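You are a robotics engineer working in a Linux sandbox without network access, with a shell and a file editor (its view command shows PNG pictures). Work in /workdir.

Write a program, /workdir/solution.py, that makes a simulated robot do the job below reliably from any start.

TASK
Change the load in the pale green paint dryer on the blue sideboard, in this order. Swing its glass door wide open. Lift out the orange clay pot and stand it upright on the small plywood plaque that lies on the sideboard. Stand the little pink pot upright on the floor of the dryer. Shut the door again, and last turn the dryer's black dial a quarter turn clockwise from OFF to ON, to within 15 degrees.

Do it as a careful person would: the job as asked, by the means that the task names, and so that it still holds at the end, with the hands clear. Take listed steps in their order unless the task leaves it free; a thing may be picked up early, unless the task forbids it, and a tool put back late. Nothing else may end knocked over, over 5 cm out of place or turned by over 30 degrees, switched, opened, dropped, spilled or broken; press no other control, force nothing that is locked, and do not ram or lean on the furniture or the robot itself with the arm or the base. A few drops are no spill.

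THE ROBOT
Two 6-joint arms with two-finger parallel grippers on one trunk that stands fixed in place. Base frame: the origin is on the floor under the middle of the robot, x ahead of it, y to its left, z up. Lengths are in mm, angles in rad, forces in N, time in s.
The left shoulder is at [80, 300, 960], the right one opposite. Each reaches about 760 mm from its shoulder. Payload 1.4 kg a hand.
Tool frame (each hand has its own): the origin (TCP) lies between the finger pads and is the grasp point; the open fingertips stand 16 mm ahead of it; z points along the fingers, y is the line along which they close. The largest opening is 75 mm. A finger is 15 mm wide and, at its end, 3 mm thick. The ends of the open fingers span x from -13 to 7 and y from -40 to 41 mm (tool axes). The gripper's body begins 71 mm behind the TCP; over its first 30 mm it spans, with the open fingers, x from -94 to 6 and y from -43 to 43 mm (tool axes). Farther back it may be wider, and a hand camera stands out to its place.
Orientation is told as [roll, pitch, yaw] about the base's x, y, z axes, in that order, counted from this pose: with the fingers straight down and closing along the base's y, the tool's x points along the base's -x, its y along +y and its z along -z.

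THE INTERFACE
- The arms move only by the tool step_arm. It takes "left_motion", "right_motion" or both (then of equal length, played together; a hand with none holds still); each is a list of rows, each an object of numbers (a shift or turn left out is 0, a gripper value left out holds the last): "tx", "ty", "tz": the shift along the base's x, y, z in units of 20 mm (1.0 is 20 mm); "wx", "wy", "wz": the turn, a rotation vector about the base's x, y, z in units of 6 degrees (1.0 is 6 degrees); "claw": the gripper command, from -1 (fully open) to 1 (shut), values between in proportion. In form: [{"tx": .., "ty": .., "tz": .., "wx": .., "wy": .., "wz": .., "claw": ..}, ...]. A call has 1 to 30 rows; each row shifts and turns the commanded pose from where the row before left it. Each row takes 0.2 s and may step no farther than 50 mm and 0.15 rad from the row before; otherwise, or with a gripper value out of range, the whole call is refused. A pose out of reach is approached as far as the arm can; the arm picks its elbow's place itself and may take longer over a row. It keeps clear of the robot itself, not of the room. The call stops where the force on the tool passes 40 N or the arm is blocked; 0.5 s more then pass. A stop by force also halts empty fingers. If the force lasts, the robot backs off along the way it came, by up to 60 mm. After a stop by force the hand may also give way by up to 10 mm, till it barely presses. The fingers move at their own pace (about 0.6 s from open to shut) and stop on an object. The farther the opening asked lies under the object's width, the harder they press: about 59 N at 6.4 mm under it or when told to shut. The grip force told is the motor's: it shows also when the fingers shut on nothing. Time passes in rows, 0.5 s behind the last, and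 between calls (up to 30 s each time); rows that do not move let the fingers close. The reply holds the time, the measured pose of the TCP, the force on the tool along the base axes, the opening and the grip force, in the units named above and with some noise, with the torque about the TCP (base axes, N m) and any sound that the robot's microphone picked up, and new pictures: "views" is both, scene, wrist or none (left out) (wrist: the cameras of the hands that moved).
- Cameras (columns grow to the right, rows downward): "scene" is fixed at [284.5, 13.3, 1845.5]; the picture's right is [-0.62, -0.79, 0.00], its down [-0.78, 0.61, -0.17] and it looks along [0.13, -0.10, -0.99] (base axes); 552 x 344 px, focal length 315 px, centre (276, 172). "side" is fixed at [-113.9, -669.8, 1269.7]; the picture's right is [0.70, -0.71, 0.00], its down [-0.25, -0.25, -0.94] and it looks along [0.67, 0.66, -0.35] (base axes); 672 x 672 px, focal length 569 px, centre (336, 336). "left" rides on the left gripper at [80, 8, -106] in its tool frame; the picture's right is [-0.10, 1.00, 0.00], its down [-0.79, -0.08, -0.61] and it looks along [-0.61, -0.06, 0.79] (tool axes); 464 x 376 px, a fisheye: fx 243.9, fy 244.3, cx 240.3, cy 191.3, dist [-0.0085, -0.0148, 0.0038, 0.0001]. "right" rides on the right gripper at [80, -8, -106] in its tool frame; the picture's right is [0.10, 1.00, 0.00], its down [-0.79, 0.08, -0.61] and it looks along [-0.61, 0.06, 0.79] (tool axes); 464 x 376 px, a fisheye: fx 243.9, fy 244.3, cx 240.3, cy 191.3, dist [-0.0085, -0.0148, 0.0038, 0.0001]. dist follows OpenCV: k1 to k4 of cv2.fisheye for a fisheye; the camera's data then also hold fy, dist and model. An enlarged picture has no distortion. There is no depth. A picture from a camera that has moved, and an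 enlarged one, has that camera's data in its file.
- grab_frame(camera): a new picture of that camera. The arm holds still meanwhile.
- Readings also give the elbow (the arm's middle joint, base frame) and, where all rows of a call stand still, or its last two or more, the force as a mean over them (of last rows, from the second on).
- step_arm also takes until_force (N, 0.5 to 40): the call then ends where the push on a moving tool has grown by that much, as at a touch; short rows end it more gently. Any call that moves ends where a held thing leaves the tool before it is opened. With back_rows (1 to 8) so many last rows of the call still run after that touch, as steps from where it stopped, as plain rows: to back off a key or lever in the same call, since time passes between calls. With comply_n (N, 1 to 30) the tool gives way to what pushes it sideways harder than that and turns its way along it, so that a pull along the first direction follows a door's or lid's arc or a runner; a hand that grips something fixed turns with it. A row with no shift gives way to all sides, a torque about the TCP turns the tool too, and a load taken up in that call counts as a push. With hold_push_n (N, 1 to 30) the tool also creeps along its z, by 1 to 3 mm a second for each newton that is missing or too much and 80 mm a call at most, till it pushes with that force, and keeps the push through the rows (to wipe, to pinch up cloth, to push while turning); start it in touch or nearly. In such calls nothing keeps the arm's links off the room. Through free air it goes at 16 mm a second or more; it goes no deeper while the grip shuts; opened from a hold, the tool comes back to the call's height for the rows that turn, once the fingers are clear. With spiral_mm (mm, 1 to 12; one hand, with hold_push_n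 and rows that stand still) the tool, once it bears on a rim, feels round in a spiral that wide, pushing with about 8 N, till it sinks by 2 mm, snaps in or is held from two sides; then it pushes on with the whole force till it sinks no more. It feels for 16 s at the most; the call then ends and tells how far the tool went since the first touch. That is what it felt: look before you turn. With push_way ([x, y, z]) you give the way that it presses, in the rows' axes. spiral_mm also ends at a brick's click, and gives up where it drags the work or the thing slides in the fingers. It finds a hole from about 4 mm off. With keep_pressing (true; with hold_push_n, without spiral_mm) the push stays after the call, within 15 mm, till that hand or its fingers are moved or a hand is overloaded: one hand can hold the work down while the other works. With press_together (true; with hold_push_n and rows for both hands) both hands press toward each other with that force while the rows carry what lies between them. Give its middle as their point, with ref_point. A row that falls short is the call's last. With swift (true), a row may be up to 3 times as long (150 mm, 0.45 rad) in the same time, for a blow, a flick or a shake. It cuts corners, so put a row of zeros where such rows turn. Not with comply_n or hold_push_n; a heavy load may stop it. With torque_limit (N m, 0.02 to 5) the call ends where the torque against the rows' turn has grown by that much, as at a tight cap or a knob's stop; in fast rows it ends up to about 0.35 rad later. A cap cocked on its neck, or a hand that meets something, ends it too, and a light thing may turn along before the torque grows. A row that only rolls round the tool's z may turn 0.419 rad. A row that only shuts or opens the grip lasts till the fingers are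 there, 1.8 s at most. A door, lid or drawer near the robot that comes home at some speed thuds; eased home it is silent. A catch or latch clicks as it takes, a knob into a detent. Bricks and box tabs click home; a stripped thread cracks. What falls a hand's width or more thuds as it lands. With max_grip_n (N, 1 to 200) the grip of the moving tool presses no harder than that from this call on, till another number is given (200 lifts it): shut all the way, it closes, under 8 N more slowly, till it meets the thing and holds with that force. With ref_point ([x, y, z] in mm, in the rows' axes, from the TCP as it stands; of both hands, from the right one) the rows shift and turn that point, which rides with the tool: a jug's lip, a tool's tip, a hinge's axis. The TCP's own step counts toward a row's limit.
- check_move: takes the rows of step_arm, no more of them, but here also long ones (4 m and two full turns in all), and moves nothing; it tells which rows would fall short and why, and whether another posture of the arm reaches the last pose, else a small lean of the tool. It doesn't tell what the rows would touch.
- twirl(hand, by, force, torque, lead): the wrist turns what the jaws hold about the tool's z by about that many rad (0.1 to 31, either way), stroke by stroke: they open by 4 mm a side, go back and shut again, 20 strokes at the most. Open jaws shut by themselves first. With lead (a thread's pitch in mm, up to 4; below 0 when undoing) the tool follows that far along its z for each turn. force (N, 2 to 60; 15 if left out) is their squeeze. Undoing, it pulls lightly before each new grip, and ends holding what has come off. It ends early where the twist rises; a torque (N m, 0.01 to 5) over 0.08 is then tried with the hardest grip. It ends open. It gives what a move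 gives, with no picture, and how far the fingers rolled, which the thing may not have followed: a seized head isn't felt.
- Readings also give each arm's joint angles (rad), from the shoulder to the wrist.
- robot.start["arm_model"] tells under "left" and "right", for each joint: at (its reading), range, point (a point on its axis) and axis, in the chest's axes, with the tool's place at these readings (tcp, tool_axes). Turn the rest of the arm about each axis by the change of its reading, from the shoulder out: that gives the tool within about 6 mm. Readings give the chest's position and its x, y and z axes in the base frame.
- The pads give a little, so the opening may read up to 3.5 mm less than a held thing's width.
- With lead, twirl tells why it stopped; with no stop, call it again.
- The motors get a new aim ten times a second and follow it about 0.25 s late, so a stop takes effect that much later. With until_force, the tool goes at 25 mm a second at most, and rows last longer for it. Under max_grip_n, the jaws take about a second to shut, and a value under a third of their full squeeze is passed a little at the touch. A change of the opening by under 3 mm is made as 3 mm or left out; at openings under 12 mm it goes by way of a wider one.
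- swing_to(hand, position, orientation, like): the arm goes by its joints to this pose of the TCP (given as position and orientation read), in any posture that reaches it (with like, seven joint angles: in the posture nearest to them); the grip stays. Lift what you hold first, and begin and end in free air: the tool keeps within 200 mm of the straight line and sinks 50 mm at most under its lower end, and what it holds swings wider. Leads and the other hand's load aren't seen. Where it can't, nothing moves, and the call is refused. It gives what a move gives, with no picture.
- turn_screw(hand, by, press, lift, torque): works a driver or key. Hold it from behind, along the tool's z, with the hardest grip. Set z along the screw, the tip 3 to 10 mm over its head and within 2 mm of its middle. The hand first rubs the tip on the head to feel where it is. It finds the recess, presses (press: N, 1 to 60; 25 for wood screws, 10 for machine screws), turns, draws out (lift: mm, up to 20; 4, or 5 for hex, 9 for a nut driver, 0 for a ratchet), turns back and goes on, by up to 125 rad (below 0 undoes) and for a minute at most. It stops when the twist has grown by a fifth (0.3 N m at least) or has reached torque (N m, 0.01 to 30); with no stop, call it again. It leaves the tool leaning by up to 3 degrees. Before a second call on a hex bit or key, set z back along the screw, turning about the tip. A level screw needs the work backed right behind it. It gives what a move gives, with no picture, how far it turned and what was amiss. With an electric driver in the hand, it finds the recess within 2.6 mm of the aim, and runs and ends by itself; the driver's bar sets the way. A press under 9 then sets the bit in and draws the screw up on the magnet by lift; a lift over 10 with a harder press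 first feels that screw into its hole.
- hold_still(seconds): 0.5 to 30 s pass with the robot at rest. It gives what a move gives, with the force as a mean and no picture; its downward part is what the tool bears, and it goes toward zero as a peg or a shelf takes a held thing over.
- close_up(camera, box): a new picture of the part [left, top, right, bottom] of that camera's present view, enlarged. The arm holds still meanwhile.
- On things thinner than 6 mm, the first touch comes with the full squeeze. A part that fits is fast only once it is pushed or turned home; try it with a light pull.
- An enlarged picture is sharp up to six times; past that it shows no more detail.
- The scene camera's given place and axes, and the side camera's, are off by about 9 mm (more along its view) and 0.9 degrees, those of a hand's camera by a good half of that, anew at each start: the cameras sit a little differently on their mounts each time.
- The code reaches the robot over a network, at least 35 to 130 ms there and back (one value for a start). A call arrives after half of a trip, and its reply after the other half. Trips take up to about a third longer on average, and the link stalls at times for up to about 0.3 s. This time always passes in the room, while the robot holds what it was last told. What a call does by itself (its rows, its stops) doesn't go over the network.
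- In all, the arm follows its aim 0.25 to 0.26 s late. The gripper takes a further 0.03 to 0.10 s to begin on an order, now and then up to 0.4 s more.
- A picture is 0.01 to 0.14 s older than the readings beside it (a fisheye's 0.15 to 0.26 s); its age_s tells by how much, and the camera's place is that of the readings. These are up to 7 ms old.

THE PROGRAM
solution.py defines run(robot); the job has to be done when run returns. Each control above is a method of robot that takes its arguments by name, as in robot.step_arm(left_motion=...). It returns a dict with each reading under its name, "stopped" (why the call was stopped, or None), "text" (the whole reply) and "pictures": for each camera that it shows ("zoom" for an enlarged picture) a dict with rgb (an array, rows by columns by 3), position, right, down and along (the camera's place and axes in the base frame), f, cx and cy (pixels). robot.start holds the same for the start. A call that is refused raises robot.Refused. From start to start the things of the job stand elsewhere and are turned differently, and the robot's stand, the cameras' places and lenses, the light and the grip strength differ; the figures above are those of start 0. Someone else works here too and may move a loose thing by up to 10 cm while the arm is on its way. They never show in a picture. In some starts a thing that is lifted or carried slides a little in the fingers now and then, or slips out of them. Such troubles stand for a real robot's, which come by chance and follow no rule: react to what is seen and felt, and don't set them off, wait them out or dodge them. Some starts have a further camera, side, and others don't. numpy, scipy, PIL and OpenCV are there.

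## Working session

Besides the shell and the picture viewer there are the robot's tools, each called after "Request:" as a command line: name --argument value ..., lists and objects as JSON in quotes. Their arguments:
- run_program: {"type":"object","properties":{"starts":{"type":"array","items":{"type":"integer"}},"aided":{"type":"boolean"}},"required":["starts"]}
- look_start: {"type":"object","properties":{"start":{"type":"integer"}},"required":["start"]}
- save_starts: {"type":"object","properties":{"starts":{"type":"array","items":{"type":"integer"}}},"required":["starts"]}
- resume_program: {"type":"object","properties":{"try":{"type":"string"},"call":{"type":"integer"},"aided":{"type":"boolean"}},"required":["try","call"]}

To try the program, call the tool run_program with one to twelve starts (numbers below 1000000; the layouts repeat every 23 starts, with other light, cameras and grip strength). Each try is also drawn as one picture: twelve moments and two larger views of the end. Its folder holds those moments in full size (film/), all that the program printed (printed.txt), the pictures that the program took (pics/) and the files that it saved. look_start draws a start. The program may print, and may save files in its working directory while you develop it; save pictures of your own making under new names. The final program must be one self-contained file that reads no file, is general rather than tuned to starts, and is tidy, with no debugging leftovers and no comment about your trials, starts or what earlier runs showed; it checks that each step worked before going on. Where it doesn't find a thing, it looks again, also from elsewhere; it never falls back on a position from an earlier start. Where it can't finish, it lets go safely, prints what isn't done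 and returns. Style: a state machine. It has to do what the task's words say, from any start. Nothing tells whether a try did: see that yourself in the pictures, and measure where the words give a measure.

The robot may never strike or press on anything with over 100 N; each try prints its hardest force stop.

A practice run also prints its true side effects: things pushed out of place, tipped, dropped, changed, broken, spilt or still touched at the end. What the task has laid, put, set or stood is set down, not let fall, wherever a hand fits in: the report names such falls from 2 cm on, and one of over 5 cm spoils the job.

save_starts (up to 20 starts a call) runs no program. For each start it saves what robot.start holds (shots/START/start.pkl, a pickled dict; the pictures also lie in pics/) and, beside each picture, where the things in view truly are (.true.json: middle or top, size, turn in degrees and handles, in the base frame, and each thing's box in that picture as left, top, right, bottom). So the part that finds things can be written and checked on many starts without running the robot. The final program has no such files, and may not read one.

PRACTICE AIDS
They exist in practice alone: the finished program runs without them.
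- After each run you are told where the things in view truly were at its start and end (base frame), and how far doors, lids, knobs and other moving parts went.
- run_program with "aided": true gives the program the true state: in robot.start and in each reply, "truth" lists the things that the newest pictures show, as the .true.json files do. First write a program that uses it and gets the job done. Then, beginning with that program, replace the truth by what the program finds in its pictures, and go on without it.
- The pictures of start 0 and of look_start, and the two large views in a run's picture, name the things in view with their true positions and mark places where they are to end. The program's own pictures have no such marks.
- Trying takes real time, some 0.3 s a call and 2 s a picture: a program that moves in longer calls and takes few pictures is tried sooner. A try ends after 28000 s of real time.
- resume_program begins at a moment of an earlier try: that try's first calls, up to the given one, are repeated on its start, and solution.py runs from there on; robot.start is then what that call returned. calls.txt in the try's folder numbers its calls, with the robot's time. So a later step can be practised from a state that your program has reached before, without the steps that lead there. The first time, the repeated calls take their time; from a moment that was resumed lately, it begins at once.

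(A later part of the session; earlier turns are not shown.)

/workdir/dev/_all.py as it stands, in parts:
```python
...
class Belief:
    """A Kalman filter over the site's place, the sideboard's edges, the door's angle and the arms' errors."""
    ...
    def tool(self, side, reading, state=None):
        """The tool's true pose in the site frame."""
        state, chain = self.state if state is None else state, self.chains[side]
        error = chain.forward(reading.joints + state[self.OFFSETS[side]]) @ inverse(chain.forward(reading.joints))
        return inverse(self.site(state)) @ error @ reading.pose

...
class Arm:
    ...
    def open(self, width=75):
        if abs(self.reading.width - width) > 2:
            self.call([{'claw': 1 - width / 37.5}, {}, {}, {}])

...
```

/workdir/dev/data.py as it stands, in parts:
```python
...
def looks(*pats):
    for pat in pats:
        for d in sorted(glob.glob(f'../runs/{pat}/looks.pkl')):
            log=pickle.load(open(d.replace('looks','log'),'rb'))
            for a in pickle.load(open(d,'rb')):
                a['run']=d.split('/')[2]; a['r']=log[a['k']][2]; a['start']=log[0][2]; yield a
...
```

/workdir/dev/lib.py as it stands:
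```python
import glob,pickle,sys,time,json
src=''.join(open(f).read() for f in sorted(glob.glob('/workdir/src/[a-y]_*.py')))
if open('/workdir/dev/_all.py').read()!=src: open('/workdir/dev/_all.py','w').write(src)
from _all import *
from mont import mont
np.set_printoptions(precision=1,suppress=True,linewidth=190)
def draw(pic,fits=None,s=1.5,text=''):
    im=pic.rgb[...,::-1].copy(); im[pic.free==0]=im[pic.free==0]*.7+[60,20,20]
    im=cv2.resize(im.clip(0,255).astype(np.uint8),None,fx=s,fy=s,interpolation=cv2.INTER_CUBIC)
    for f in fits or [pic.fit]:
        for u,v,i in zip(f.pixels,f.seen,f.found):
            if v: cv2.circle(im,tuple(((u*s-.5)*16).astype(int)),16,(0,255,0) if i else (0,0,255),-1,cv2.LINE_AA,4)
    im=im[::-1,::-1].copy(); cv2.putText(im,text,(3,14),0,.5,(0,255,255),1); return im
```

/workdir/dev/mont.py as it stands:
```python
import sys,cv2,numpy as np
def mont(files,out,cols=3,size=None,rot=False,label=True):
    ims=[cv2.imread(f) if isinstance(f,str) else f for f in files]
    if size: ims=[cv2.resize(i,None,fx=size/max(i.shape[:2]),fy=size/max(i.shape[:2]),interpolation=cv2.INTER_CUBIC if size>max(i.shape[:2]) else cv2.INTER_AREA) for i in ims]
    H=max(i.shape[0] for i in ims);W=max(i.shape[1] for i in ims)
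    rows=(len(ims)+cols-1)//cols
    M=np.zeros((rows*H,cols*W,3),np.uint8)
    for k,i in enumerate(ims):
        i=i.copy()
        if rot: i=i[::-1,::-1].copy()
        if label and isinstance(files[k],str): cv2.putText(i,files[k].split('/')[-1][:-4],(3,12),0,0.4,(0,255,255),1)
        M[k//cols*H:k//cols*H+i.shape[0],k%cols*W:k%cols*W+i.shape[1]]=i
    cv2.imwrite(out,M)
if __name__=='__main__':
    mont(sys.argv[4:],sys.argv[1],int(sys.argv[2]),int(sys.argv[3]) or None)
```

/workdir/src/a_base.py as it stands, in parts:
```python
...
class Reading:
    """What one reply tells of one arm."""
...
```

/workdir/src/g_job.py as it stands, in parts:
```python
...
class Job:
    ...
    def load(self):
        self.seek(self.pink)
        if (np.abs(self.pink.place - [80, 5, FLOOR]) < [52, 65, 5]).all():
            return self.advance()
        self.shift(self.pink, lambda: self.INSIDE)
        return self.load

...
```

Request:
run_program --starts '[0,1,2,4,5,6]' --aided true

```text
start 0: the program ran to its end; ended at 205 s after 86 calls; force stops 0; side effects: none; picture: runs/019_start0/film.png
truly, at the start (base frame, mm): dryer door middle [632.0, 4.0, 906.0], turned to 0.0 degrees (shut 0.0, open 110.0); spare clay pot middle [690.0, 0.0, 848.0], turned 90.0 degrees; spare plaque middle [584.0, -412.0, 803.0], turned -54.0 degrees; painted mini pot middle [608.0, -244.0, 820.0], turned 17.0 degrees; dryer dial middle [631.0, -130.0, 880.0], turned to 0.0 degrees (shut 0.0, open 90.0)
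truly, at the end (base frame, mm): dryer door middle [530.0, 140.0, 906.0], turned to 104.7 degrees (shut 0.0, open 110.0); spare clay pot middle [584.0, -410.0, 834.0], turned 81.0 degrees; spare plaque middle [584.0, -413.0, 803.0], turned -54.0 degrees; painted mini pot middle [608.0, -244.0, 820.0], turned 17.0 degrees; paint dryer top [710.0, 5.0, 820.0], turned 90.0 degrees; dryer dial middle [631.0, -130.0, 880.0], turned to 0.0 degrees (shut 0.0, open 90.0)
truly, parts that move: dryer door turns from 0 (shut) to 110 (open) degrees: 0 at the start, 0 to 104.7 on the way, 104.7 at the end; dryer dial turns from 0 (shut) to 90 (open) degrees: 0 at the start, 0 to 0 on the way, 0 at the end; lamp start key slides from 0 (shut) to 3 (open) mm: -0 at the start, -0 to -0 on the way, -0 at the end; lamp tray slides from 0 (shut) to 115 (open) mm: 0 at the start, 0 to 0 on the way, 0 at the end; dryer fan turns from 0 (shut) to 360 (open) degrees: 0 at the start, 0 to 0 on the way, 0 at the end; left sideboard door turns from 0 (shut) to 108 (open) degrees: 0 at the start, 0 to 0 on the way, 0 at the end; top sideboard drawer slides from 0 (shut) to 348 (open) mm: 0 at the start, 0 to 0 on the way, 0 at the end; kitchen scale tare button slides from 0 (shut) to 2 (open) mm: -0 at the start, -0 to -0 on the way, -0 at the end
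[26 62s] take left orange pot [50.4  0.2 19.7] 2596/y9/p17/h48/r0/a0/s23
[40 90s] MOVED orange pot [50.  0. 20.] [112.  42.  20.] hand [-22.7  18.8 109.5]
[40 90s] HARNESS [119.5  43.   20. ] [112.  42.  20.]
[40 90s] take right orange pot [50.  0. 20.] 246/y6/p27/h28/r0/a4/s0
[44 105s] take left orange pot [113.8  41.7  20. ] 1942/y9/p20/h43/r0/a0/s23
[59 144s] MOVED orange pot [112.  42.  20.] [45. 11. 20.] hand [-95.5 -12.7 104.3]
[59 144s] take right orange pot [44.4  9.8 19.7] 120/y2/p30/h28/r0/a4/s-0
Not done: stand the pink pot in the dryer, shut the door, turn the dial
calls 87 time 204.6

start 1: the program ran to its end; ended at 229 s after 100 calls; force stops 0; side effects: none; picture: runs/019_start1/film.png
truly, at the start (base frame, mm): dryer door middle [582.0, 104.0, 906.0], turned to 0.0 degrees (shut 0.0, open 110.0); spare clay pot middle [640.0, 100.0, 848.0], turned 90.0 degrees; spare plaque middle [549.0, -364.0, 803.0], turned 60.0 degrees; painted mini pot middle [583.0, -175.0, 820.0], turned -158.0 degrees; paint dryer top [660.0, 105.0, 820.0], turned 90.0 degrees; dryer dial middle [581.0, -30.0, 880.0], turned to 0.0 degrees (shut 0.0, open 90.0)
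truly, at the end (base frame, mm): dryer door middle [480.0, 239.0, 906.0], turned to 104.1 degrees (shut 0.0, open 110.0); spare clay pot middle [544.0, -365.0, 834.0], turned 77.0 degrees; spare plaque middle [549.0, -364.0, 803.0], turned 61.0 degrees; painted mini pot middle [583.0, -175.0, 820.0], turned -158.0 degrees; paint dryer top [660.0, 105.0, 820.0], turned 90.0 degrees; dryer dial middle [581.0, -30.0, 880.0], turned to 0.0 degrees (shut 0.0, open 90.0); lamp start key middle [680.0, -380.0, 902.0], slid to -0.0 (shut 0.0, open 3.0); lamp tray middle [677.0, -330.0, 821.0], slid to 0.0 (shut 0.0, open 115.0)
truly, parts that move: dryer door turns from 0 (shut) to 110 (open) degrees: 0 at the start, 0 to 104.1 on the way, 104.1 at the end; dryer dial turns from 0 (shut) to 90 (open) degrees: 0 at the start, 0 to 0 on the way, 0 at the end; lamp start key slides from 0 (shut) to 3 (open) mm: -0 at the start, -0 to -0 on the way, -0 at the end; lamp tray slides from 0 (shut) to 115 (open) mm: 0 at the start, 0 to 0 on the way, 0 at the end; dryer fan turns from 0 (shut) to 360 (open) degrees: 0 at the start, 0 to 0 on the way, 0 at the end; left sideboard door turns from 0 (shut) to 108 (open) degrees: 0 at the start, 0 to 0 on the way, 0 at the end; top sideboard drawer slides from 0 (shut) to 348 (open) mm: 0 at the start, 0 to 0 on the way, 0 at the end; kitchen scale tare button slides from 0 (shut) to 2 (open) mm: -0 at the start, -0 to -0 on the way, -0 at the end
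[24 58s] take left orange pot [51.4 -0.5 19.6] 3488/y-21/p15/h52/r0/a0/s23
[37 84s] MOVED orange pot [50.  0. 20.] [116. -48.  20.] hand [-18.7   3.1 113.8]
[37 84s] HARNESS [117.7 -47.4  20. ] [116. -48.  20.]
[37 84s] take right orange pot [50.  0. 20.] 276/y10/p27/h28/r0/a4/s0
[40 100s] take left orange pot [117.8 -49.1  19.4] 4042/y-21/p17/h48/r0/a0/s27
[54 137s] MOVED orange pot [116. -48.  20.] [38.  3. 20.] hand [-96.3  57.  113.9]
[54 137s] take right orange pot [38.6  3.  19.7] 110/y10/p30/h28/r0/a4/s-0
Trouble: there is no clear way for the orange pot
[76 180s] take right orange pot [-57.3 -20.8  -0. ] 11/y34/p37/h29/r0/a4/s0
Not done: stand the pink pot in the dryer, shut the door, turn the dial
calls 101 time 229.2

start 2: the program ran to its end; ended at 161 s after 58 calls; force stops 0; side effects: none; picture: runs/019_start2/film.png
truly, at the start (base frame, mm): dryer door middle [632.0, 104.0, 906.0], turned to 0.0 degrees (shut 0.0, open 110.0); spare clay pot middle [690.0, 100.0, 848.0], turned 90.0 degrees; spare plaque middle [592.0, -402.0, 803.0], turned 117.0 degrees; painted mini pot middle [715.0, -142.0, 820.0], turned -127.0 degrees; paint dryer top [710.0, 105.0, 820.0], turned 90.0 degrees; dryer dial middle [631.0, -30.0, 880.0], turned to 0.0 degrees (shut 0.0, open 90.0); lamp tray middle [727.0, -330.0, 821.0], slid to 0.0 (shut 0.0, open 115.0); lamp start key middle [730.0, -380.0, 902.0], slid to -0.0 (shut 0.0, open 3.0); UV resin lamp middle [760.0, -330.0, 850.0], turned -90.0 degrees; kitchen scale tare button middle [584.0, -675.0, 819.0], slid to -0.0 (shut 0.0, open 2.0); top sideboard drawer middle [698.0, -450.0, 628.0], slid to 0.0 (shut 0.0, open 348.0); kitchen scale middle [670.0, -620.0, 809.0], turned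 -90.0 degrees
truly, at the end (base frame, mm): dryer door middle [581.0, 273.0, 906.0], turned to 110.0 degrees (shut 0.0, open 110.0); spare clay pot middle [765.0, 45.0, 848.0], turned 76.0 degrees; spare plaque middle [592.0, -402.0, 803.0], turned 117.0 degrees; painted mini pot middle [715.0, -142.0, 820.0], turned -127.0 degrees; paint dryer top [737.0, 106.0, 820.0], turned 82.0 degrees; dryer dial middle [641.0, -17.0, 880.0], turned to 0.0 degrees (shut 0.0, open 90.0)
truly, parts that move: dryer door turns from 0 (shut) to 110 (open) degrees: 0 at the start, 0 to 110 on the way, 110 at the end; dryer dial turns from 0 (shut) to 90 (open) degrees: 0 at the start, 0 to 0 on the way, 0 at the end; lamp tray slides from 0 (shut) to 115 (open) mm: 0 at the start, 0 to 0 on the way, 0 at the end; lamp start key slides from 0 (shut) to 3 (open) mm: -0 at the start, -0 to -0 on the way, -0 at the end; kitchen scale tare button slides from 0 (shut) to 2 (open) mm: -0 at the start, -0 to -0 on the way, -0 at the end; top sideboard drawer slides from 0 (shut) to 348 (open) mm: 0 at the start, 0 to 0 on the way, 0 at the end; dryer fan turns from 0 (shut) to 360 (open) degrees: 0 at the start, -1.4 to 0 on the way, -1.4 at the end
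[24 57s] take left orange pot [51.6 -0.2 19.6] 4430/y18/p15/h52/r0/a0/s27
[29 66s] MOVED orange pot [50.  0. 20.] [106. -52.  20.] hand [-25.9 -26.4  73.1]
[29 66s] HARNESS [123.9  57.5  20. ] [106. -52.  20.]
[29 66s] take left orange pot [50.  0. 20.] 247/y-3/p27/h28/r0/a4/s0
[32 72s] take left orange pot [110.8 -53.4  18.9] 3689/y-26/p17/h48/r0/a0/s27
[37 83s] MOVED orange pot [106. -52.  20.] [125. -55.  20.] hand [ 37.4 -15.   69.4]
[37 83s]    sight orange pot [128.  -63.   19.9] true [125. -55.  20.] err [ 3.  -8.  -0.1]
Trouble: the orange pot cannot be reached
Trouble: the orange pot cannot be reached
Trouble: the orange pot cannot be reached
Trouble: the orange pot cannot be reached
Not done: stand the orange pot on the plaque, stand the pink pot in the dryer, shut the door, turn the dial
calls 59 time 160.7

start 4: the program ran to its end; ended at 205 s after 87 calls; force stops 0; side effects: none; picture: runs/019_start4/film.png
truly, at the start (base frame, mm): dryer door middle [632.0, 4.0, 906.0], turned to 0.0 degrees (shut 0.0, open 110.0); spare clay pot middle [690.0, 0.0, 848.0], turned 90.0 degrees; spare plaque middle [617.0, -436.0, 803.0], turned 60.0 degrees; painted mini pot middle [617.0, -229.0, 820.0], turned 70.0 degrees; paint dryer top [710.0, 5.0, 820.0], turned 90.0 degrees; dryer dial middle [631.0, -130.0, 880.0], turned to 0.0 degrees (shut 0.0, open 90.0)
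truly, at the end (base frame, mm): dryer door middle [533.0, 143.0, 906.0], turned to 105.2 degrees (shut 0.0, open 110.0); spare clay pot middle [612.0, -437.0, 834.0], turned 81.0 degrees; spare plaque middle [617.0, -436.0, 803.0], turned 60.0 degrees; painted mini pot middle [617.0, -229.0, 820.0], turned 70.0 degrees; paint dryer top [711.0, 6.0, 820.0], turned 90.0 degrees; dryer dial middle [632.0, -129.0, 880.0], turned to 0.0 degrees (shut 0.0, open 90.0)
truly, parts that move: dryer door turns from 0 (shut) to 110 (open) degrees: 0 at the start, 0 to 105.2 on the way, 105.2 at the end; dryer dial turns from 0 (shut) to 90 (open) degrees: 0 at the start, 0 to 0 on the way, 0 at the end; lamp start key slides from 0 (shut) to 3 (open) mm: -0 at the start, -0 to -0 on the way, -0 at the end; lamp tray slides from 0 (shut) to 115 (open) mm: 0 at the start, 0 to 0 on the way, 0 at the end; dryer fan turns from 0 (shut) to 360 (open) degrees: 0 at the start, 0 to 0.1 on the way, 0.1 at the end; left sideboard door turns from 0 (shut) to 108 (open) degrees: 0 at the start, 0 to 0 on the way, 0 at the end; top sideboard drawer slides from 0 (shut) to 348 (open) mm: 0 at the start, 0 to 0 on the way, 0 at the end; kitchen scale tare button slides from 0 (shut) to 2 (open) mm: -0 at the start, -0 to -0 on the way, -0 at the end
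[24 59s] take right orange pot [49.7  0.2 19.7] 4182/y-10/p15/h52/r0/a0/s23
[39 95s] MOVED orange pot [50.  0. 20.] [112. -34.  20.] hand [-13.5 -14.6 111. ]
[39 95s]    sight orange pot [123.1 -36.9  18.7] true [112. -34.  20.] err [11.1 -2.9 -1.3]
[39 95s] HARNESS [128. -38.  20.] [112. -34.  20.]
[39 95s] take right orange pot [50.  0. 20.] 247/y6/p27/h28/r0/a4/s0
[42 100s] take left orange pot [109.2 -34.8  20.2] 1760/y-16/p17/h48/r0/a0/s14
[47 118s] take left orange pot [114.1 -36.2  18.9] 2499/y-16/p17/h48/r0/a0/s19
[61 145s] MOVED orange pot [112. -34.  20.] [40.  5. 20.] hand [-98.1  43.6 112.4]
[61 145s] take right orange pot [37.8  4.7 19.5] 62/y2/p30/h28/r0/a4/s-0
Not done: stand the pink pot in the dryer, shut the door, turn the dial
calls 88 time 205.3

start 5: the program ran to its end; ended at 225 s after 98 calls; force stops 0; side effects: none; picture: runs/019_start5/film.png
truly, at the start (base frame, mm): dryer door middle [632.0, 54.0, 906.0], turned to 0.0 degrees (shut 0.0, open 110.0); spare clay pot middle [690.0, 50.0, 848.0], turned 90.0 degrees; spare plaque middle [608.0, -329.0, 803.0], turned 101.0 degrees; painted mini pot middle [731.0, -181.0, 820.0], turned -154.0 degrees; paint dryer top [710.0, 55.0, 820.0], turned 90.0 degrees; dryer dial middle [631.0, -80.0, 880.0], turned to 0.0 degrees (shut 0.0, open 90.0)
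truly, at the end (base frame, mm): dryer door middle [531.0, 191.0, 906.0], turned to 105.2 degrees (shut 0.0, open 110.0); spare clay pot middle [606.0, -329.0, 834.0], turned 37.0 degrees; spare plaque middle [608.0, -329.0, 803.0], turned 101.0 degrees; painted mini pot middle [731.0, -181.0, 820.0], turned -154.0 degrees; paint dryer top [710.0, 55.0, 820.0], turned 90.0 degrees; dryer dial middle [631.0, -80.0, 880.0], turned to 0.0 degrees (shut 0.0, open 90.0)
truly, parts that move: dryer door turns from 0 (shut) to 110 (open) degrees: 0 at the start, 0 to 105.2 on the way, 105.2 at the end; dryer dial turns from 0 (shut) to 90 (open) degrees: 0 at the start, 0 to 0 on the way, 0 at the end; lamp start key slides from 0 (shut) to 3 (open) mm: -0 at the start, -0 to -0 on the way, -0 at the end; lamp tray slides from 0 (shut) to 115 (open) mm: 0 at the start, 0 to 0 on the way, 0 at the end; dryer fan turns from 0 (shut) to 360 (open) degrees: 0 at the start, 0 to 0 on the way, -0 at the end; left sideboard door turns from 0 (shut) to 108 (open) degrees: 0 at the start, 0 to 0 on the way, 0 at the end; top sideboard drawer slides from 0 (shut) to 348 (open) mm: 0 at the start, 0 to 0 on the way, 0 at the end; kitchen scale tare button slides from 0 (shut) to 2 (open) mm: -0 at the start, -0 to -0 on the way, -0 at the end
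[24 59s] take left orange pot [53.2 -0.  19. ] 994/y7/p20/h43/r0/a0/s8
[37 85s] MOVED orange pot [50.  0. 20.] [96. 28. 20.] hand [-29.   13.5 106.3]
[37 85s] HARNESS [100.1  28.6  20. ] [96. 28. 20.]
[37 85s] take right orange pot [50.  0. 20.] 363/y9/p24/h35/r0/a4/s-0
[40 100s] take left orange pot [96.2 27.4 20.1] 636/y2/p24/h36/r0/a0/s14
[53 137s] MOVED orange pot [96. 28. 20.] [42. 10. 20.] hand [-95.1   6.   98.3]
[53 137s] take left orange pot [42.  10.  19.5] 101/y-1/p30/h28/r0/a4/s-0
[74 170s] take right orange pot [-53.  -20.6  -0.1] 13/y27/p37/h29/r0/a4/s0
[87 202s] SLID orange pot [ 9.2  0.5  5.4  0.  -4.2  0. ] err [-0.2  1.   2.8]
Not done: stand the pink pot in the dryer, shut the door, turn the dial
calls 99 time 225.1

start 6: the program ran to its end; ended at 189 s after 82 calls; force stops 1, the hardest at 40 N; side effects: none; picture: runs/019_start6/film.png
truly, at the start (base frame, mm): dryer door middle [632.0, 54.0, 906.0], turned to 0.0 degrees (shut 0.0, open 110.0); spare clay pot middle [690.0, 50.0, 848.0], turned 90.0 degrees; spare plaque middle [617.0, -381.0, 803.0], turned -38.0 degrees; painted mini pot middle [675.0, -198.0, 820.0], turned 9.0 degrees; paint dryer top [710.0, 55.0, 820.0], turned 90.0 degrees; dryer dial middle [631.0, -80.0, 880.0], turned to 0.0 degrees (shut 0.0, open 90.0)
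truly, at the end (base frame, mm): dryer door middle [570.0, 201.0, 906.0], turned to 104.2 degrees (shut 0.0, open 110.0); spare clay pot middle [781.0, 44.0, 849.0], turned 85.0 degrees; spare plaque middle [617.0, -381.0, 803.0], turned -38.0 degrees; painted mini pot middle [675.0, -198.0, 820.0], turned 9.0 degrees; paint dryer top [739.0, 53.0, 820.0], turned 85.0 degrees; dryer dial middle [649.0, -75.0, 880.0], turned to 0.0 degrees (shut 0.0, open 90.0)
truly, parts that move: dryer door turns from 0 (shut) to 110 (open) degrees: 0 at the start, 0 to 104.2 on the way, 104.2 at the end; dryer dial turns from 0 (shut) to 90 (open) degrees: 0 at the start, 0 to 0 on the way, 0 at the end; lamp start key slides from 0 (shut) to 3 (open) mm: -0 at the start, -0 to -0 on the way, -0 at the end; lamp tray slides from 0 (shut) to 115 (open) mm: 0 at the start, 0 to 0 on the way, 0 at the end; dryer fan turns from 0 (shut) to 360 (open) degrees: 0 at the start, -1 to 0 on the way, -1 at the end
[24 60s] take left orange pot [48.5  0.1 20.3] 2528/y1/p15/h52/r0/a0/s19
[35 82s] # ['left hand out of reach, approached as far as the arm can: row 1 (row 1: the arm is stretched; short by 0.0 mm and 0.07 rad)']
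[37 86s] MOVED orange pot [50.  0. 20.] [118.  -2.  19.] hand [-18.7   3.8  98.6]
[37 86s] HARNESS [125.2   0.9  20. ] [118.  -2.  19.]
[37 86s] take left orange pot [50.  0. 20.] 249/y-2/p27/h28/r0/a4/s0
[40 92s] take left orange pot [115.4  -2.3  20.5] 1857/y-5/p17/h48/r0/a0/s14
[51 111s] # ['left hand out of reach, approached as far as the arm can: row 3 (row 3: the arm is stretched; short by 3.0 mm and 0.0 rad)', 'stopped in row 4 (left hand): the force on the tool passed its limit at 40 N (the readings are from after the stop); the commanded pose is now the measured one']
Trouble: the left hand was stopped: stopped in row 4 (left hand): the force on the tool passed its limit at 40 N (the readings are from after the stop); the commanded pose is now the measured one
[52 113s] take left orange pot [115.   -3.7  20.4] 1727/y-5/p17/h48/r0/a0/s14
[59 129s] MOVED orange pot [121.  -2.  19.] [141.  -6.  19.] hand [44.2  5.6 68.5]
Trouble: the orange pot cannot be reached
[62 138s]    sight orange pot [131.1  -0.9  20.8] true [141.  -6.  19.] err [-9.9  5.1  1.8]
[62 138s] take left orange pot [131.1  -0.9  20.8] 4338/y-4/p17/h48/r0/a0/s30
[65 146s]    sight orange pot [132.7  -3.7  21.1] true [141.  -6.  19.] err [-8.3  2.3  2.1]
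[67 149s]    sight orange pot [133.4  -6.7  21.8] true [141.  -6.  19.] err [-7.6 -0.7  2.8]
Trouble: the orange pot cannot be reached
[70 159s]    sight orange pot [130.1  -0.7  21.3] true [141.  -6.  19.] err [-10.9   5.3   2.3]
[70 159s] take left orange pot [130.1  -0.7  21.3] 4433/y-4/p17/h48/r0/a0/s30
[73 166s]    sight orange pot [130.7  -3.1  21.5] true [141.  -6.  19.] err [-10.3   2.9   2.5]
[78 173s]    sight orange pot [133.9  -7.6  22.5] true [141.  -6.  19.] err [-7.1 -1.6  3.5]
Trouble: the orange pot cannot be reached
[81 182s]    sight orange pot [129.6  -0.4  22. ] true [141.  -6.  19.] err [-11.4   5.6   3. ]
Trouble: the orange pot cannot be reached
Not done: stand the orange pot on the plaque, stand the pink pot in the dryer, shut the door, turn the dial
calls 83 time 189.2
```

```bash
cd /workdir/dev; cat > t25.py <<'EOF'
from lib import *
d=sys.argv[1]; a,b=int(sys.argv[2]),int(sys.argv[3])
log=pickle.load(open(d+'/log.pkl','rb')); looks={l['k']:l for l in pickle.load(open(d+'/looks.pkl','rb'))}
B=Belief(log[0][2])
def ang(P): return np.array([np.degrees(np.arctan2(P[1,2],P[0,2])), np.degrees(np.arcsin(-P[2,2])), np.degrees(np.arcsin(P[2,1]))])
for k,(name,kw,r,_) in enumerate(log):
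    if k in looks: B.state=looks[k]['state']
    if a<=k<=b:
        side='left' if 'left_motion' in kw else 'right'; R=Reading(r,side); P=B.tool(side,R); T={t['name']:t for t in r.get('truth',[])}
        print(k,side[0],len(kw[side+'_motion']),'LOOK' if k in looks else '    ',P[:3,3],ang(P),'w',R.width,'F',R.force,'elb %.2f'%R.joints[2],'site',B.state[:3],'%.1f'%np.degrees(B.state[3]),T.get('dryer door',{}).get('pivot',''),T.get('spare clay pot',{}).get('centre',''), (looks[k]['fit'][3].sum(),looks[k]['fit'][2].sum()) if k in looks else '')
EOF
python t25.py ../runs/019_start2 24 45; echo; python t25.py ../runs/019_start6 24 62
```

```text
24 l 1 LOOK [-122.4   13.1  105.9] [-11.6  33.4   0.1] w 74.8 F [ 0.5 -0.5  2.5] elb 2.09 site [626.7 104.3 800.2] 0.7 [634.0, 211.0, 900.0] [690.0, 100.0, 848.0] (np.int64(212), np.int64(255))
25 l 8      [-89.6 -44.  111.7] [17.8 15.6  0.7] w 74.8 F [-3.   3.   0.9] elb 1.80 site [626.7 104.3 800.2] 0.7 [634.0, 211.0, 900.0] [690.0, 100.0, 848.0] 
26 l 4      [-88.2 -45.3 113.1] [18.1 15.4 -0. ] w 68.7 F [-2.7  3.1  0.6] elb 1.79 site [626.7 104.3 800.2] 0.7 [634.0, 211.0, 900.0] [690.0, 100.0, 848.0] 
27 l 1 LOOK [-87.6 -43.8 112.8] [18.3 15.4  0.2] w 68.7 F [-1.9  2.1  0.6] elb 1.79 site [626.6 104.4 799.6] 0.7 [634.0, 211.0, 900.0] [690.0, 100.0, 848.0] (np.int64(231), np.int64(283))
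28 l 10      [-24.9 -24.4  73.1] [18.1 15.1  0.1] w 68.7 F [-5.5  3.1  1.3] elb 1.63 site [626.6 104.4 799.6] 0.7 [634.0, 211.0, 900.0] [746.0, 48.0, 848.0] 
29 l 1 LOOK [-25.9 -26.4  73.1] [17.8 15.   0. ] w 68.7 F [-4.6  2.1  2.3] elb 1.63 site [626.6 104.3 799.1] 0.8 [634.0, 211.0, 900.0] [746.0, 48.0, 848.0] (np.int64(131), np.int64(191))
30 l 6      [-27.7   5.  101.1] [-3.3 27.  -0.1] w 68.7 F [-0.3 -0.5 -1.8] elb 1.74 site [626.6 104.3 799.1] 0.8 [634.0, 211.0, 900.0] [746.0, 48.0, 848.0] 
31 l 4      [-27.9   4.9 101.2] [-3.6 27.3 -0. ] w 74.8 F [-0.3  0.  -1.2] elb 1.74 site [626.6 104.3 799.1] 0.8 [634.0, 211.0, 900.0] [746.0, 48.0, 848.0] 
32 l 1 LOOK [-28.5   4.4 100.6] [-3.3 27.4 -0.1] w 74.8 F [-1.   0.1 -2.7] elb 1.74 site [626.4 104.6 799.2] 0.8 [634.0, 211.0, 900.0] [746.0, 48.0, 848.0] (np.int64(166), np.int64(204))
33 l 9      [-22.6  11.9 110.7] [-25.6  17.3  -0.1] w 74.8 F [-4.2  0.8  1.6] elb 1.91 site [626.4 104.6 799.2] 0.8 [634.0, 211.0, 900.0] [746.0, 48.0, 848.0] 
34 l 4      [-22.1  11.7 110.5] [-25.8  17.    0.1] w 68.7 F [-4.4  0.3  2.4] elb 1.91 site [626.4 104.6 799.2] 0.8 [634.0, 211.0, 900.0] [746.0, 48.0, 848.0] 
35 l 1 LOOK [-22.1  11.2 111.1] [-25.6  17.    0.1] w 68.7 F [-3.6  0.6  2.2] elb 1.91 site [626.4 104.7 799.2] 0.7 [634.0, 211.0, 900.0] [746.0, 48.0, 848.0] (np.int64(157), np.int64(180))
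36 l 10      [ 37.5 -14.8  69.4] [-24.6  16.7  -0.1] w 68.7 F [-4.9  2.   0.9] elb 1.58 site [626.4 104.7 799.2] 0.7 [676.0, 221.0, 900.0] [765.0, 45.0, 848.0] 
37 l 1 LOOK [ 37.4 -15.   69.4] [-24.8  16.6  -0.1] w 68.7 F [-4.6  1.5  2.4] elb 1.58 site [626.4 104.7 799.2] 0.7 [676.0, 221.0, 900.0] [765.0, 45.0, 848.0] (np.int64(24), np.int64(96))
38 l 4      [ 36.4 -15.   67.8] [-24.8  17.1  -0.1] w 74.8 F [-5.1  1.5  1.5] elb 1.58 site [626.4 104.7 799.2] 0.7 [676.0, 221.0, 900.0] [765.0, 45.0, 848.0] 
39 l 30      [-306.8  198.8  292.9] [-1.2 34.6  0.1] w 74.8 F [-0.3 -2.2 -4.7] elb 2.08 site [626.4 104.7 799.2] 0.7 [676.0, 221.0, 900.0] [765.0, 45.0, 848.0] 
40 l 2      [-306.3  199.8  285. ] [-1.  34.3  0.1] w 74.8 F [ 1.6 -0.6  3.3] elb 2.12 site [626.4 104.7 799.2] 0.7 [676.0, 221.0, 900.0] [765.0, 45.0, 848.0] 
41 r 18      [-199.7  -91.4  148.5] [14.8 50.1  0.1] w 75.1 F [-2.3 -1.3  0.1] elb 1.55 site [626.4 104.7 799.2] 0.7 [676.0, 221.0, 900.0] [765.0, 45.0, 848.0] 
42 r 1 LOOK [-200.   -91.1  148.5] [14.8 50.1  0.1] w 75.1 F [-2.6 -2.6 -1.1] elb 1.55 site [626.4 104.7 799.2] 0.7 [676.0, 221.0, 900.0] [765.0, 45.0, 848.0] (np.int64(125), np.int64(299))
43 r 18      [-312.1 -400.4  281.6] [-0.7 34.6  0.1] w 75.1 F [ 1.2  2.4 -1.5] elb 2.13 site [626.4 104.7 799.2] 0.7 [676.0, 221.0, 900.0] [765.0, 45.0, 848.0] 
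44 l 19      [-119.8    8.3  108.9] [-12.3  33.2  -0.2] w 74.8 F [ 0.3 -0.2  2.1] elb 2.07 site [626.4 104.7 799.2] 0.7 [676.0, 221.0, 900.0] [765.0, 45.0, 848.0] 
45 l 1 LOOK [-119.8    8.3  108.8] [-12.3  33.2  -0.2] w 74.8 F [-0.8 -0.8  1.3] elb 2.07 site [626.4 104.7 799.2] 0.7 [676.0, 221.0, 900.0] [765.0, 45.0, 848.0] (np.int64(114), np.int64(279))

24 l 1 LOOK [-119.    12.5  103.6] [-12.   33.9  -0.1] w 75.0 F [0.3 0.5 2.9] elb 1.84 site [647.4  39.8 802.7] -0.7 [634.0, 161.0, 900.0] [690.0, 50.0, 848.0] (np.int64(217), np.int64(268))
25 l 6      [-89.2  -1.8 116.4] [ 0.4 15.  -0.2] w 75.0 F [-0.5  0.5  1.4] elb 1.89 site [647.4  39.8 802.7] -0.7 [634.0, 161.0, 900.0] [690.0, 50.0, 848.0] 
26 l 4      [-89.5  -2.1 116.6] [ 0.4 15.   0. ] w 71.8 F [-2.7  2.8  1.2] elb 1.89 site [647.4  39.8 802.7] -0.7 [634.0, 161.0, 900.0] [690.0, 50.0, 848.0] 
27 l 1 LOOK [-89.9  -1.  116.9] [ 0.4 15.   0.2] w 71.8 F [-2.4  1.6  1.1] elb 1.89 site [647.4  39.9 802. ] -0.7 [634.0, 161.0, 900.0] [690.0, 50.0, 848.0] (np.int64(237), np.int64(288))
28 l 10      [-23.2  -0.9  73.7] [ 0.7 15.  -0.1] w 71.8 F [-5.1  2.4  0.7] elb 1.61 site [647.4  39.9 802. ] -0.7 [634.0, 161.0, 900.0] [690.0, 50.0, 848.0] 
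29 l 1 LOOK [-24.7  -3.2  72.9] [ 0.5 15.1 -0.1] w 71.8 F [-5.   2.1  1.8] elb 1.61 site [647.5  39.8 801.7] -0.7 [634.0, 161.0, 900.0] [690.0, 50.0, 848.0] (np.int64(125), np.int64(179))
30 l 5      [ 8.3  0.5 72.1] [ 0.6 15.1  0.1] w 71.8 F [-3.9  2.4  1.2] elb 1.44 site [647.5  39.8 801.7] -0.7 [634.0, 161.0, 900.0] [690.0, 50.0, 848.0] 
31 l 1 LOOK [ 8.2  0.5 71.2] [ 0.6 15.1  0.2] w 71.8 F [-5.3  2.8  1.5] elb 1.44 site [647.3  40.  801.6] -0.7 [634.0, 161.0, 900.0] [690.0, 50.0, 848.0] (np.int64(96), np.int64(168))
32 l 4      [32.6 -0.  71.1] [ 0.5 14.9 -0.1] w 71.8 F [-6.6  2.5  2.2] elb 1.28 site [647.3  40.  801.6] -0.7 [634.0, 161.0, 900.0] [690.0, 50.0, 848.0] 
33 l 5      [33.1 -0.  70.6] [ 0.6 15.   0. ] w 63.6 F [-2.7  1.   1.4] elb 1.28 site [647.3  40.  801.6] -0.7 [634.0, 161.0, 900.0] [690.0, 50.0, 848.0] 
34 l 20      [94.9  1.4 36.6] [ 1.4 20.3  2.3] w 63.6 F [ 4.  -4.7  0.1] elb 0.42 site [647.3  40.  801.6] -0.7 [640.0, 161.0, 900.0] [758.0, 48.0, 848.0] 
35 l 4      [102.8  -3.7  65. ] [ 1.2 16.3  0.8] w 71.6 F [ 2.3 -1.5  2. ] elb 0.38 site [647.3  40.  801.6] -0.7 [640.0, 161.0, 900.0] [758.0, 48.0, 849.0] 
36 l 17      [-18.8   2.   94.1] [ 1.7 20.5  2.7] w 71.6 F [-3.2  2.2 -2.6] elb 1.48 site [647.3  40.  801.6] -0.7 [640.0, 161.0, 900.0] [758.0, 48.0, 849.0] 
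37 l 1 LOOK [-18.7   3.8  98.6] [ 2.2 20.4  2.5] w 71.6 F [-2.5  2.6 -2.5] elb 1.47 site [648.   39.8 805.1] -0.7 [640.0, 161.0, 900.0] [758.0, 48.0, 849.0] (np.int64(137), np.int64(202))
38 l 4      [-22.6   6.3 100.1] [-0.9 29.5  1.4] w 71.6 F [ 0.9 -0.8 -3.3] elb 1.34 site [648.   39.8 805.1] -0.7 [640.0, 161.0, 900.0] [758.0, 48.0, 849.0] 
39 l 4      [-23.4   6.2 100.3] [-1.  30.   1.2] w 74.8 F [ 3.1 -1.5 -2.3] elb 1.34 site [648.   39.8 805.1] -0.7 [640.0, 161.0, 900.0] [758.0, 48.0, 849.0] 
40 l 1 LOOK [-24.9   3.5 100.2] [-1.2 30.1  1.2] w 74.8 F [ 1.7 -0.8 -0.6] elb 1.34 site [648.1  39.9 805.3] -0.7 [640.0, 161.0, 900.0] [758.0, 48.0, 849.0] (np.int64(162), np.int64(204))
41 l 7      [-15.3  13.7 111.4] [-4.3 19.9  1.2] w 74.8 F [-6.   2.6  0.6] elb 1.54 site [648.1  39.9 805.3] -0.7 [640.0, 161.0, 900.0] [758.0, 48.0, 849.0] 
42 l 4      [-14.4  12.9 110.8] [-4.3 19.9  1.3] w 71.6 F [-4.7  2.7  0.3] elb 1.53 site [648.1  39.9 805.3] -0.7 [640.0, 161.0, 900.0] [758.0, 48.0, 849.0] 
43 l 1 LOOK [-15.   13.1 112.2] [-4.1 19.7  1.4] w 71.6 F [-4.6  2.   0.3] elb 1.53 site [648.2  40.  805. ] -0.7 [640.0, 161.0, 900.0] [758.0, 48.0, 849.0] (np.int64(168), np.int64(222))
44 l 10      [49.8  8.2 70. ] [-4.1 19.7  1.3] w 71.6 F [-7.   2.5  1.7] elb 1.13 site [648.2  40.  805. ] -0.7 [640.0, 161.0, 900.0] [758.0, 48.0, 849.0] 
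45 l 3      [50.   6.1 72.6] [-4.5 19.7  1.1] w 71.6 F [ 6.4 -3.8 -1.2] elb 1.12 site [648.2  40.  805. ] -0.7 [640.0, 161.0, 900.0] [758.0, 48.0, 849.0] 
46 l 3      [47.5  6.4 68.7] [-4.7 19.8  1. ] w 71.6 F [ 4.3 -1.5 -2.1] elb 1.15 site [648.2  40.  805. ] -0.7 [640.0, 161.0, 900.0] [758.0, 48.0, 849.0] 
47 l 1 LOOK [46.8  8.9 66. ] [-4.3 19.9  1.3] w 71.6 F [ 5.1 -3.  -1.5] elb 1.15 site [648.9  39.2 804.6] -0.8 [640.0, 161.0, 900.0] [758.0, 48.0, 849.0] (np.int64(113), np.int64(158))
48 l 4      [76.8  4.5 64.5] [-4.3 20.4  1.5] w 71.6 F [-5.5  2.4  0.7] elb 0.83 site [648.9  39.2 804.6] -0.8 [642.0, 162.0, 900.0] [759.0, 48.0, 849.0] 
49 l 3      [76.5  0.7 67.9] [-4.8 19.5  0.9] w 71.6 F [ 9.8 -3.7 -2.4] elb 0.85 site [648.9  39.2 804.6] -0.8 [642.0, 162.0, 900.0] [759.0, 48.0, 849.0] 
50 l 1 LOOK [75.8 -0.5 66.3] [-4.9 19.6  1. ] w 71.6 F [ 5.9 -2.1 -1. ] elb 0.85 site [649.2  38.9 804.5] -0.9 [642.0, 162.0, 900.0] [759.0, 48.0, 849.0] (np.int64(41), np.int64(71))
51 l 4      [82.2  2.9 15.9] [-3.4 27.2  3.1] w 71.6 F [ 9.2 -4.3 -3.8] elb 0.37 site [649.2  38.9 804.5] -0.9 [644.0, 162.0, 900.0] [761.0, 48.0, 849.0] 
52 l 4      [89.3 -0.6 43.3] [-4.1 24.   1.9] w 74.8 F [ 9.  -4.  -0.4] elb 0.38 site [649.2  38.9 804.5] -0.9 [644.0, 162.0, 900.0] [761.0, 48.0, 849.0] 
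53 l 14      [-17.4   6.3 144.8] [-5.1 14.  -1.6] w 74.8 F [-7.4  3.4  0.6] elb 1.58 site [649.2  38.9 804.5] -0.9 [644.0, 162.0, 900.0] [761.0, 48.0, 849.0] 
54 l 4      [-17.5   6.4 144.5] [-5.1 14.  -1.6] w 71.6 F [-6.8  3.6 -0.6] elb 1.58 site [649.2  38.9 804.5] -0.9 [644.0, 162.0, 900.0] [761.0, 48.0, 849.0] 
55 l 1 LOOK [-19.4   3.7 148. ] [-4.9 13.5 -1.9] w 71.6 F [-6.2  3.7 -0.3] elb 1.58 site [649.2  39.2 804.7] -0.9 [644.0, 162.0, 900.0] [761.0, 48.0, 849.0] (np.int64(180), np.int64(222))
56 l 13      [ 49.    2.  112.5] [-4.1 12.6 -1.6] w 71.4 F [-15.1   6.3   1.7] elb 1.20 site [649.2  39.2 804.7] -0.9 [667.0, 165.0, 900.0] [778.0, 45.0, 849.0] 
57 l 6      [ 52.9  -0.2 110.1] [-4.5 12.  -1.8] w 71.8 F [-11.    3.2   4.5] elb 1.18 site [649.2  39.2 804.7] -0.9 [672.0, 165.0, 900.0] [781.0, 44.0, 849.0] 
58 l 6      [44.2  5.6 68.6] [-4.9 17.5  0.2] w 71.6 F [-0.4 -0.3  1.2] elb 1.20 site [649.2  39.2 804.7] -0.9 [672.0, 165.0, 900.0] [781.0, 44.0, 849.0] 
59 l 1 LOOK [44.2  5.6 68.5] [-5.  17.5  0.2] w 71.6 F [-1.1 -0.1  1.5] elb 1.20 site [649.2  39.2 804.7] -0.9 [672.0, 165.0, 900.0] [781.0, 44.0, 849.0] (np.int64(37), np.int64(152))
60 l 4      [44.8  5.6 67.7] [-5.4 17.6  0.1] w 74.8 F [-0.4  0.7  1.4] elb 1.20 site [649.2  39.2 804.7] -0.9 [672.0, 165.0, 900.0] [781.0, 44.0, 849.0] 
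61 l 16      [-121.8   10.6  114.1] [-11.8  33.2  -0.3] w 74.8 F [-5.5  2.8 -0.8] elb 1.81 site [649.2  39.2 804.7] -0.9 [672.0, 165.0, 900.0] [781.0, 44.0, 849.0] 
62 l 1 LOOK [-121.8   10.6  114.2] [-11.8  33.2  -0.3] w 74.8 F [-3.1  2.1  0.1] elb 1.81 site [649.2  39.2 804.7] -0.9 [672.0, 165.0, 900.0] [781.0, 44.0, 849.0] (np.int64(137), np.int64(303))
```

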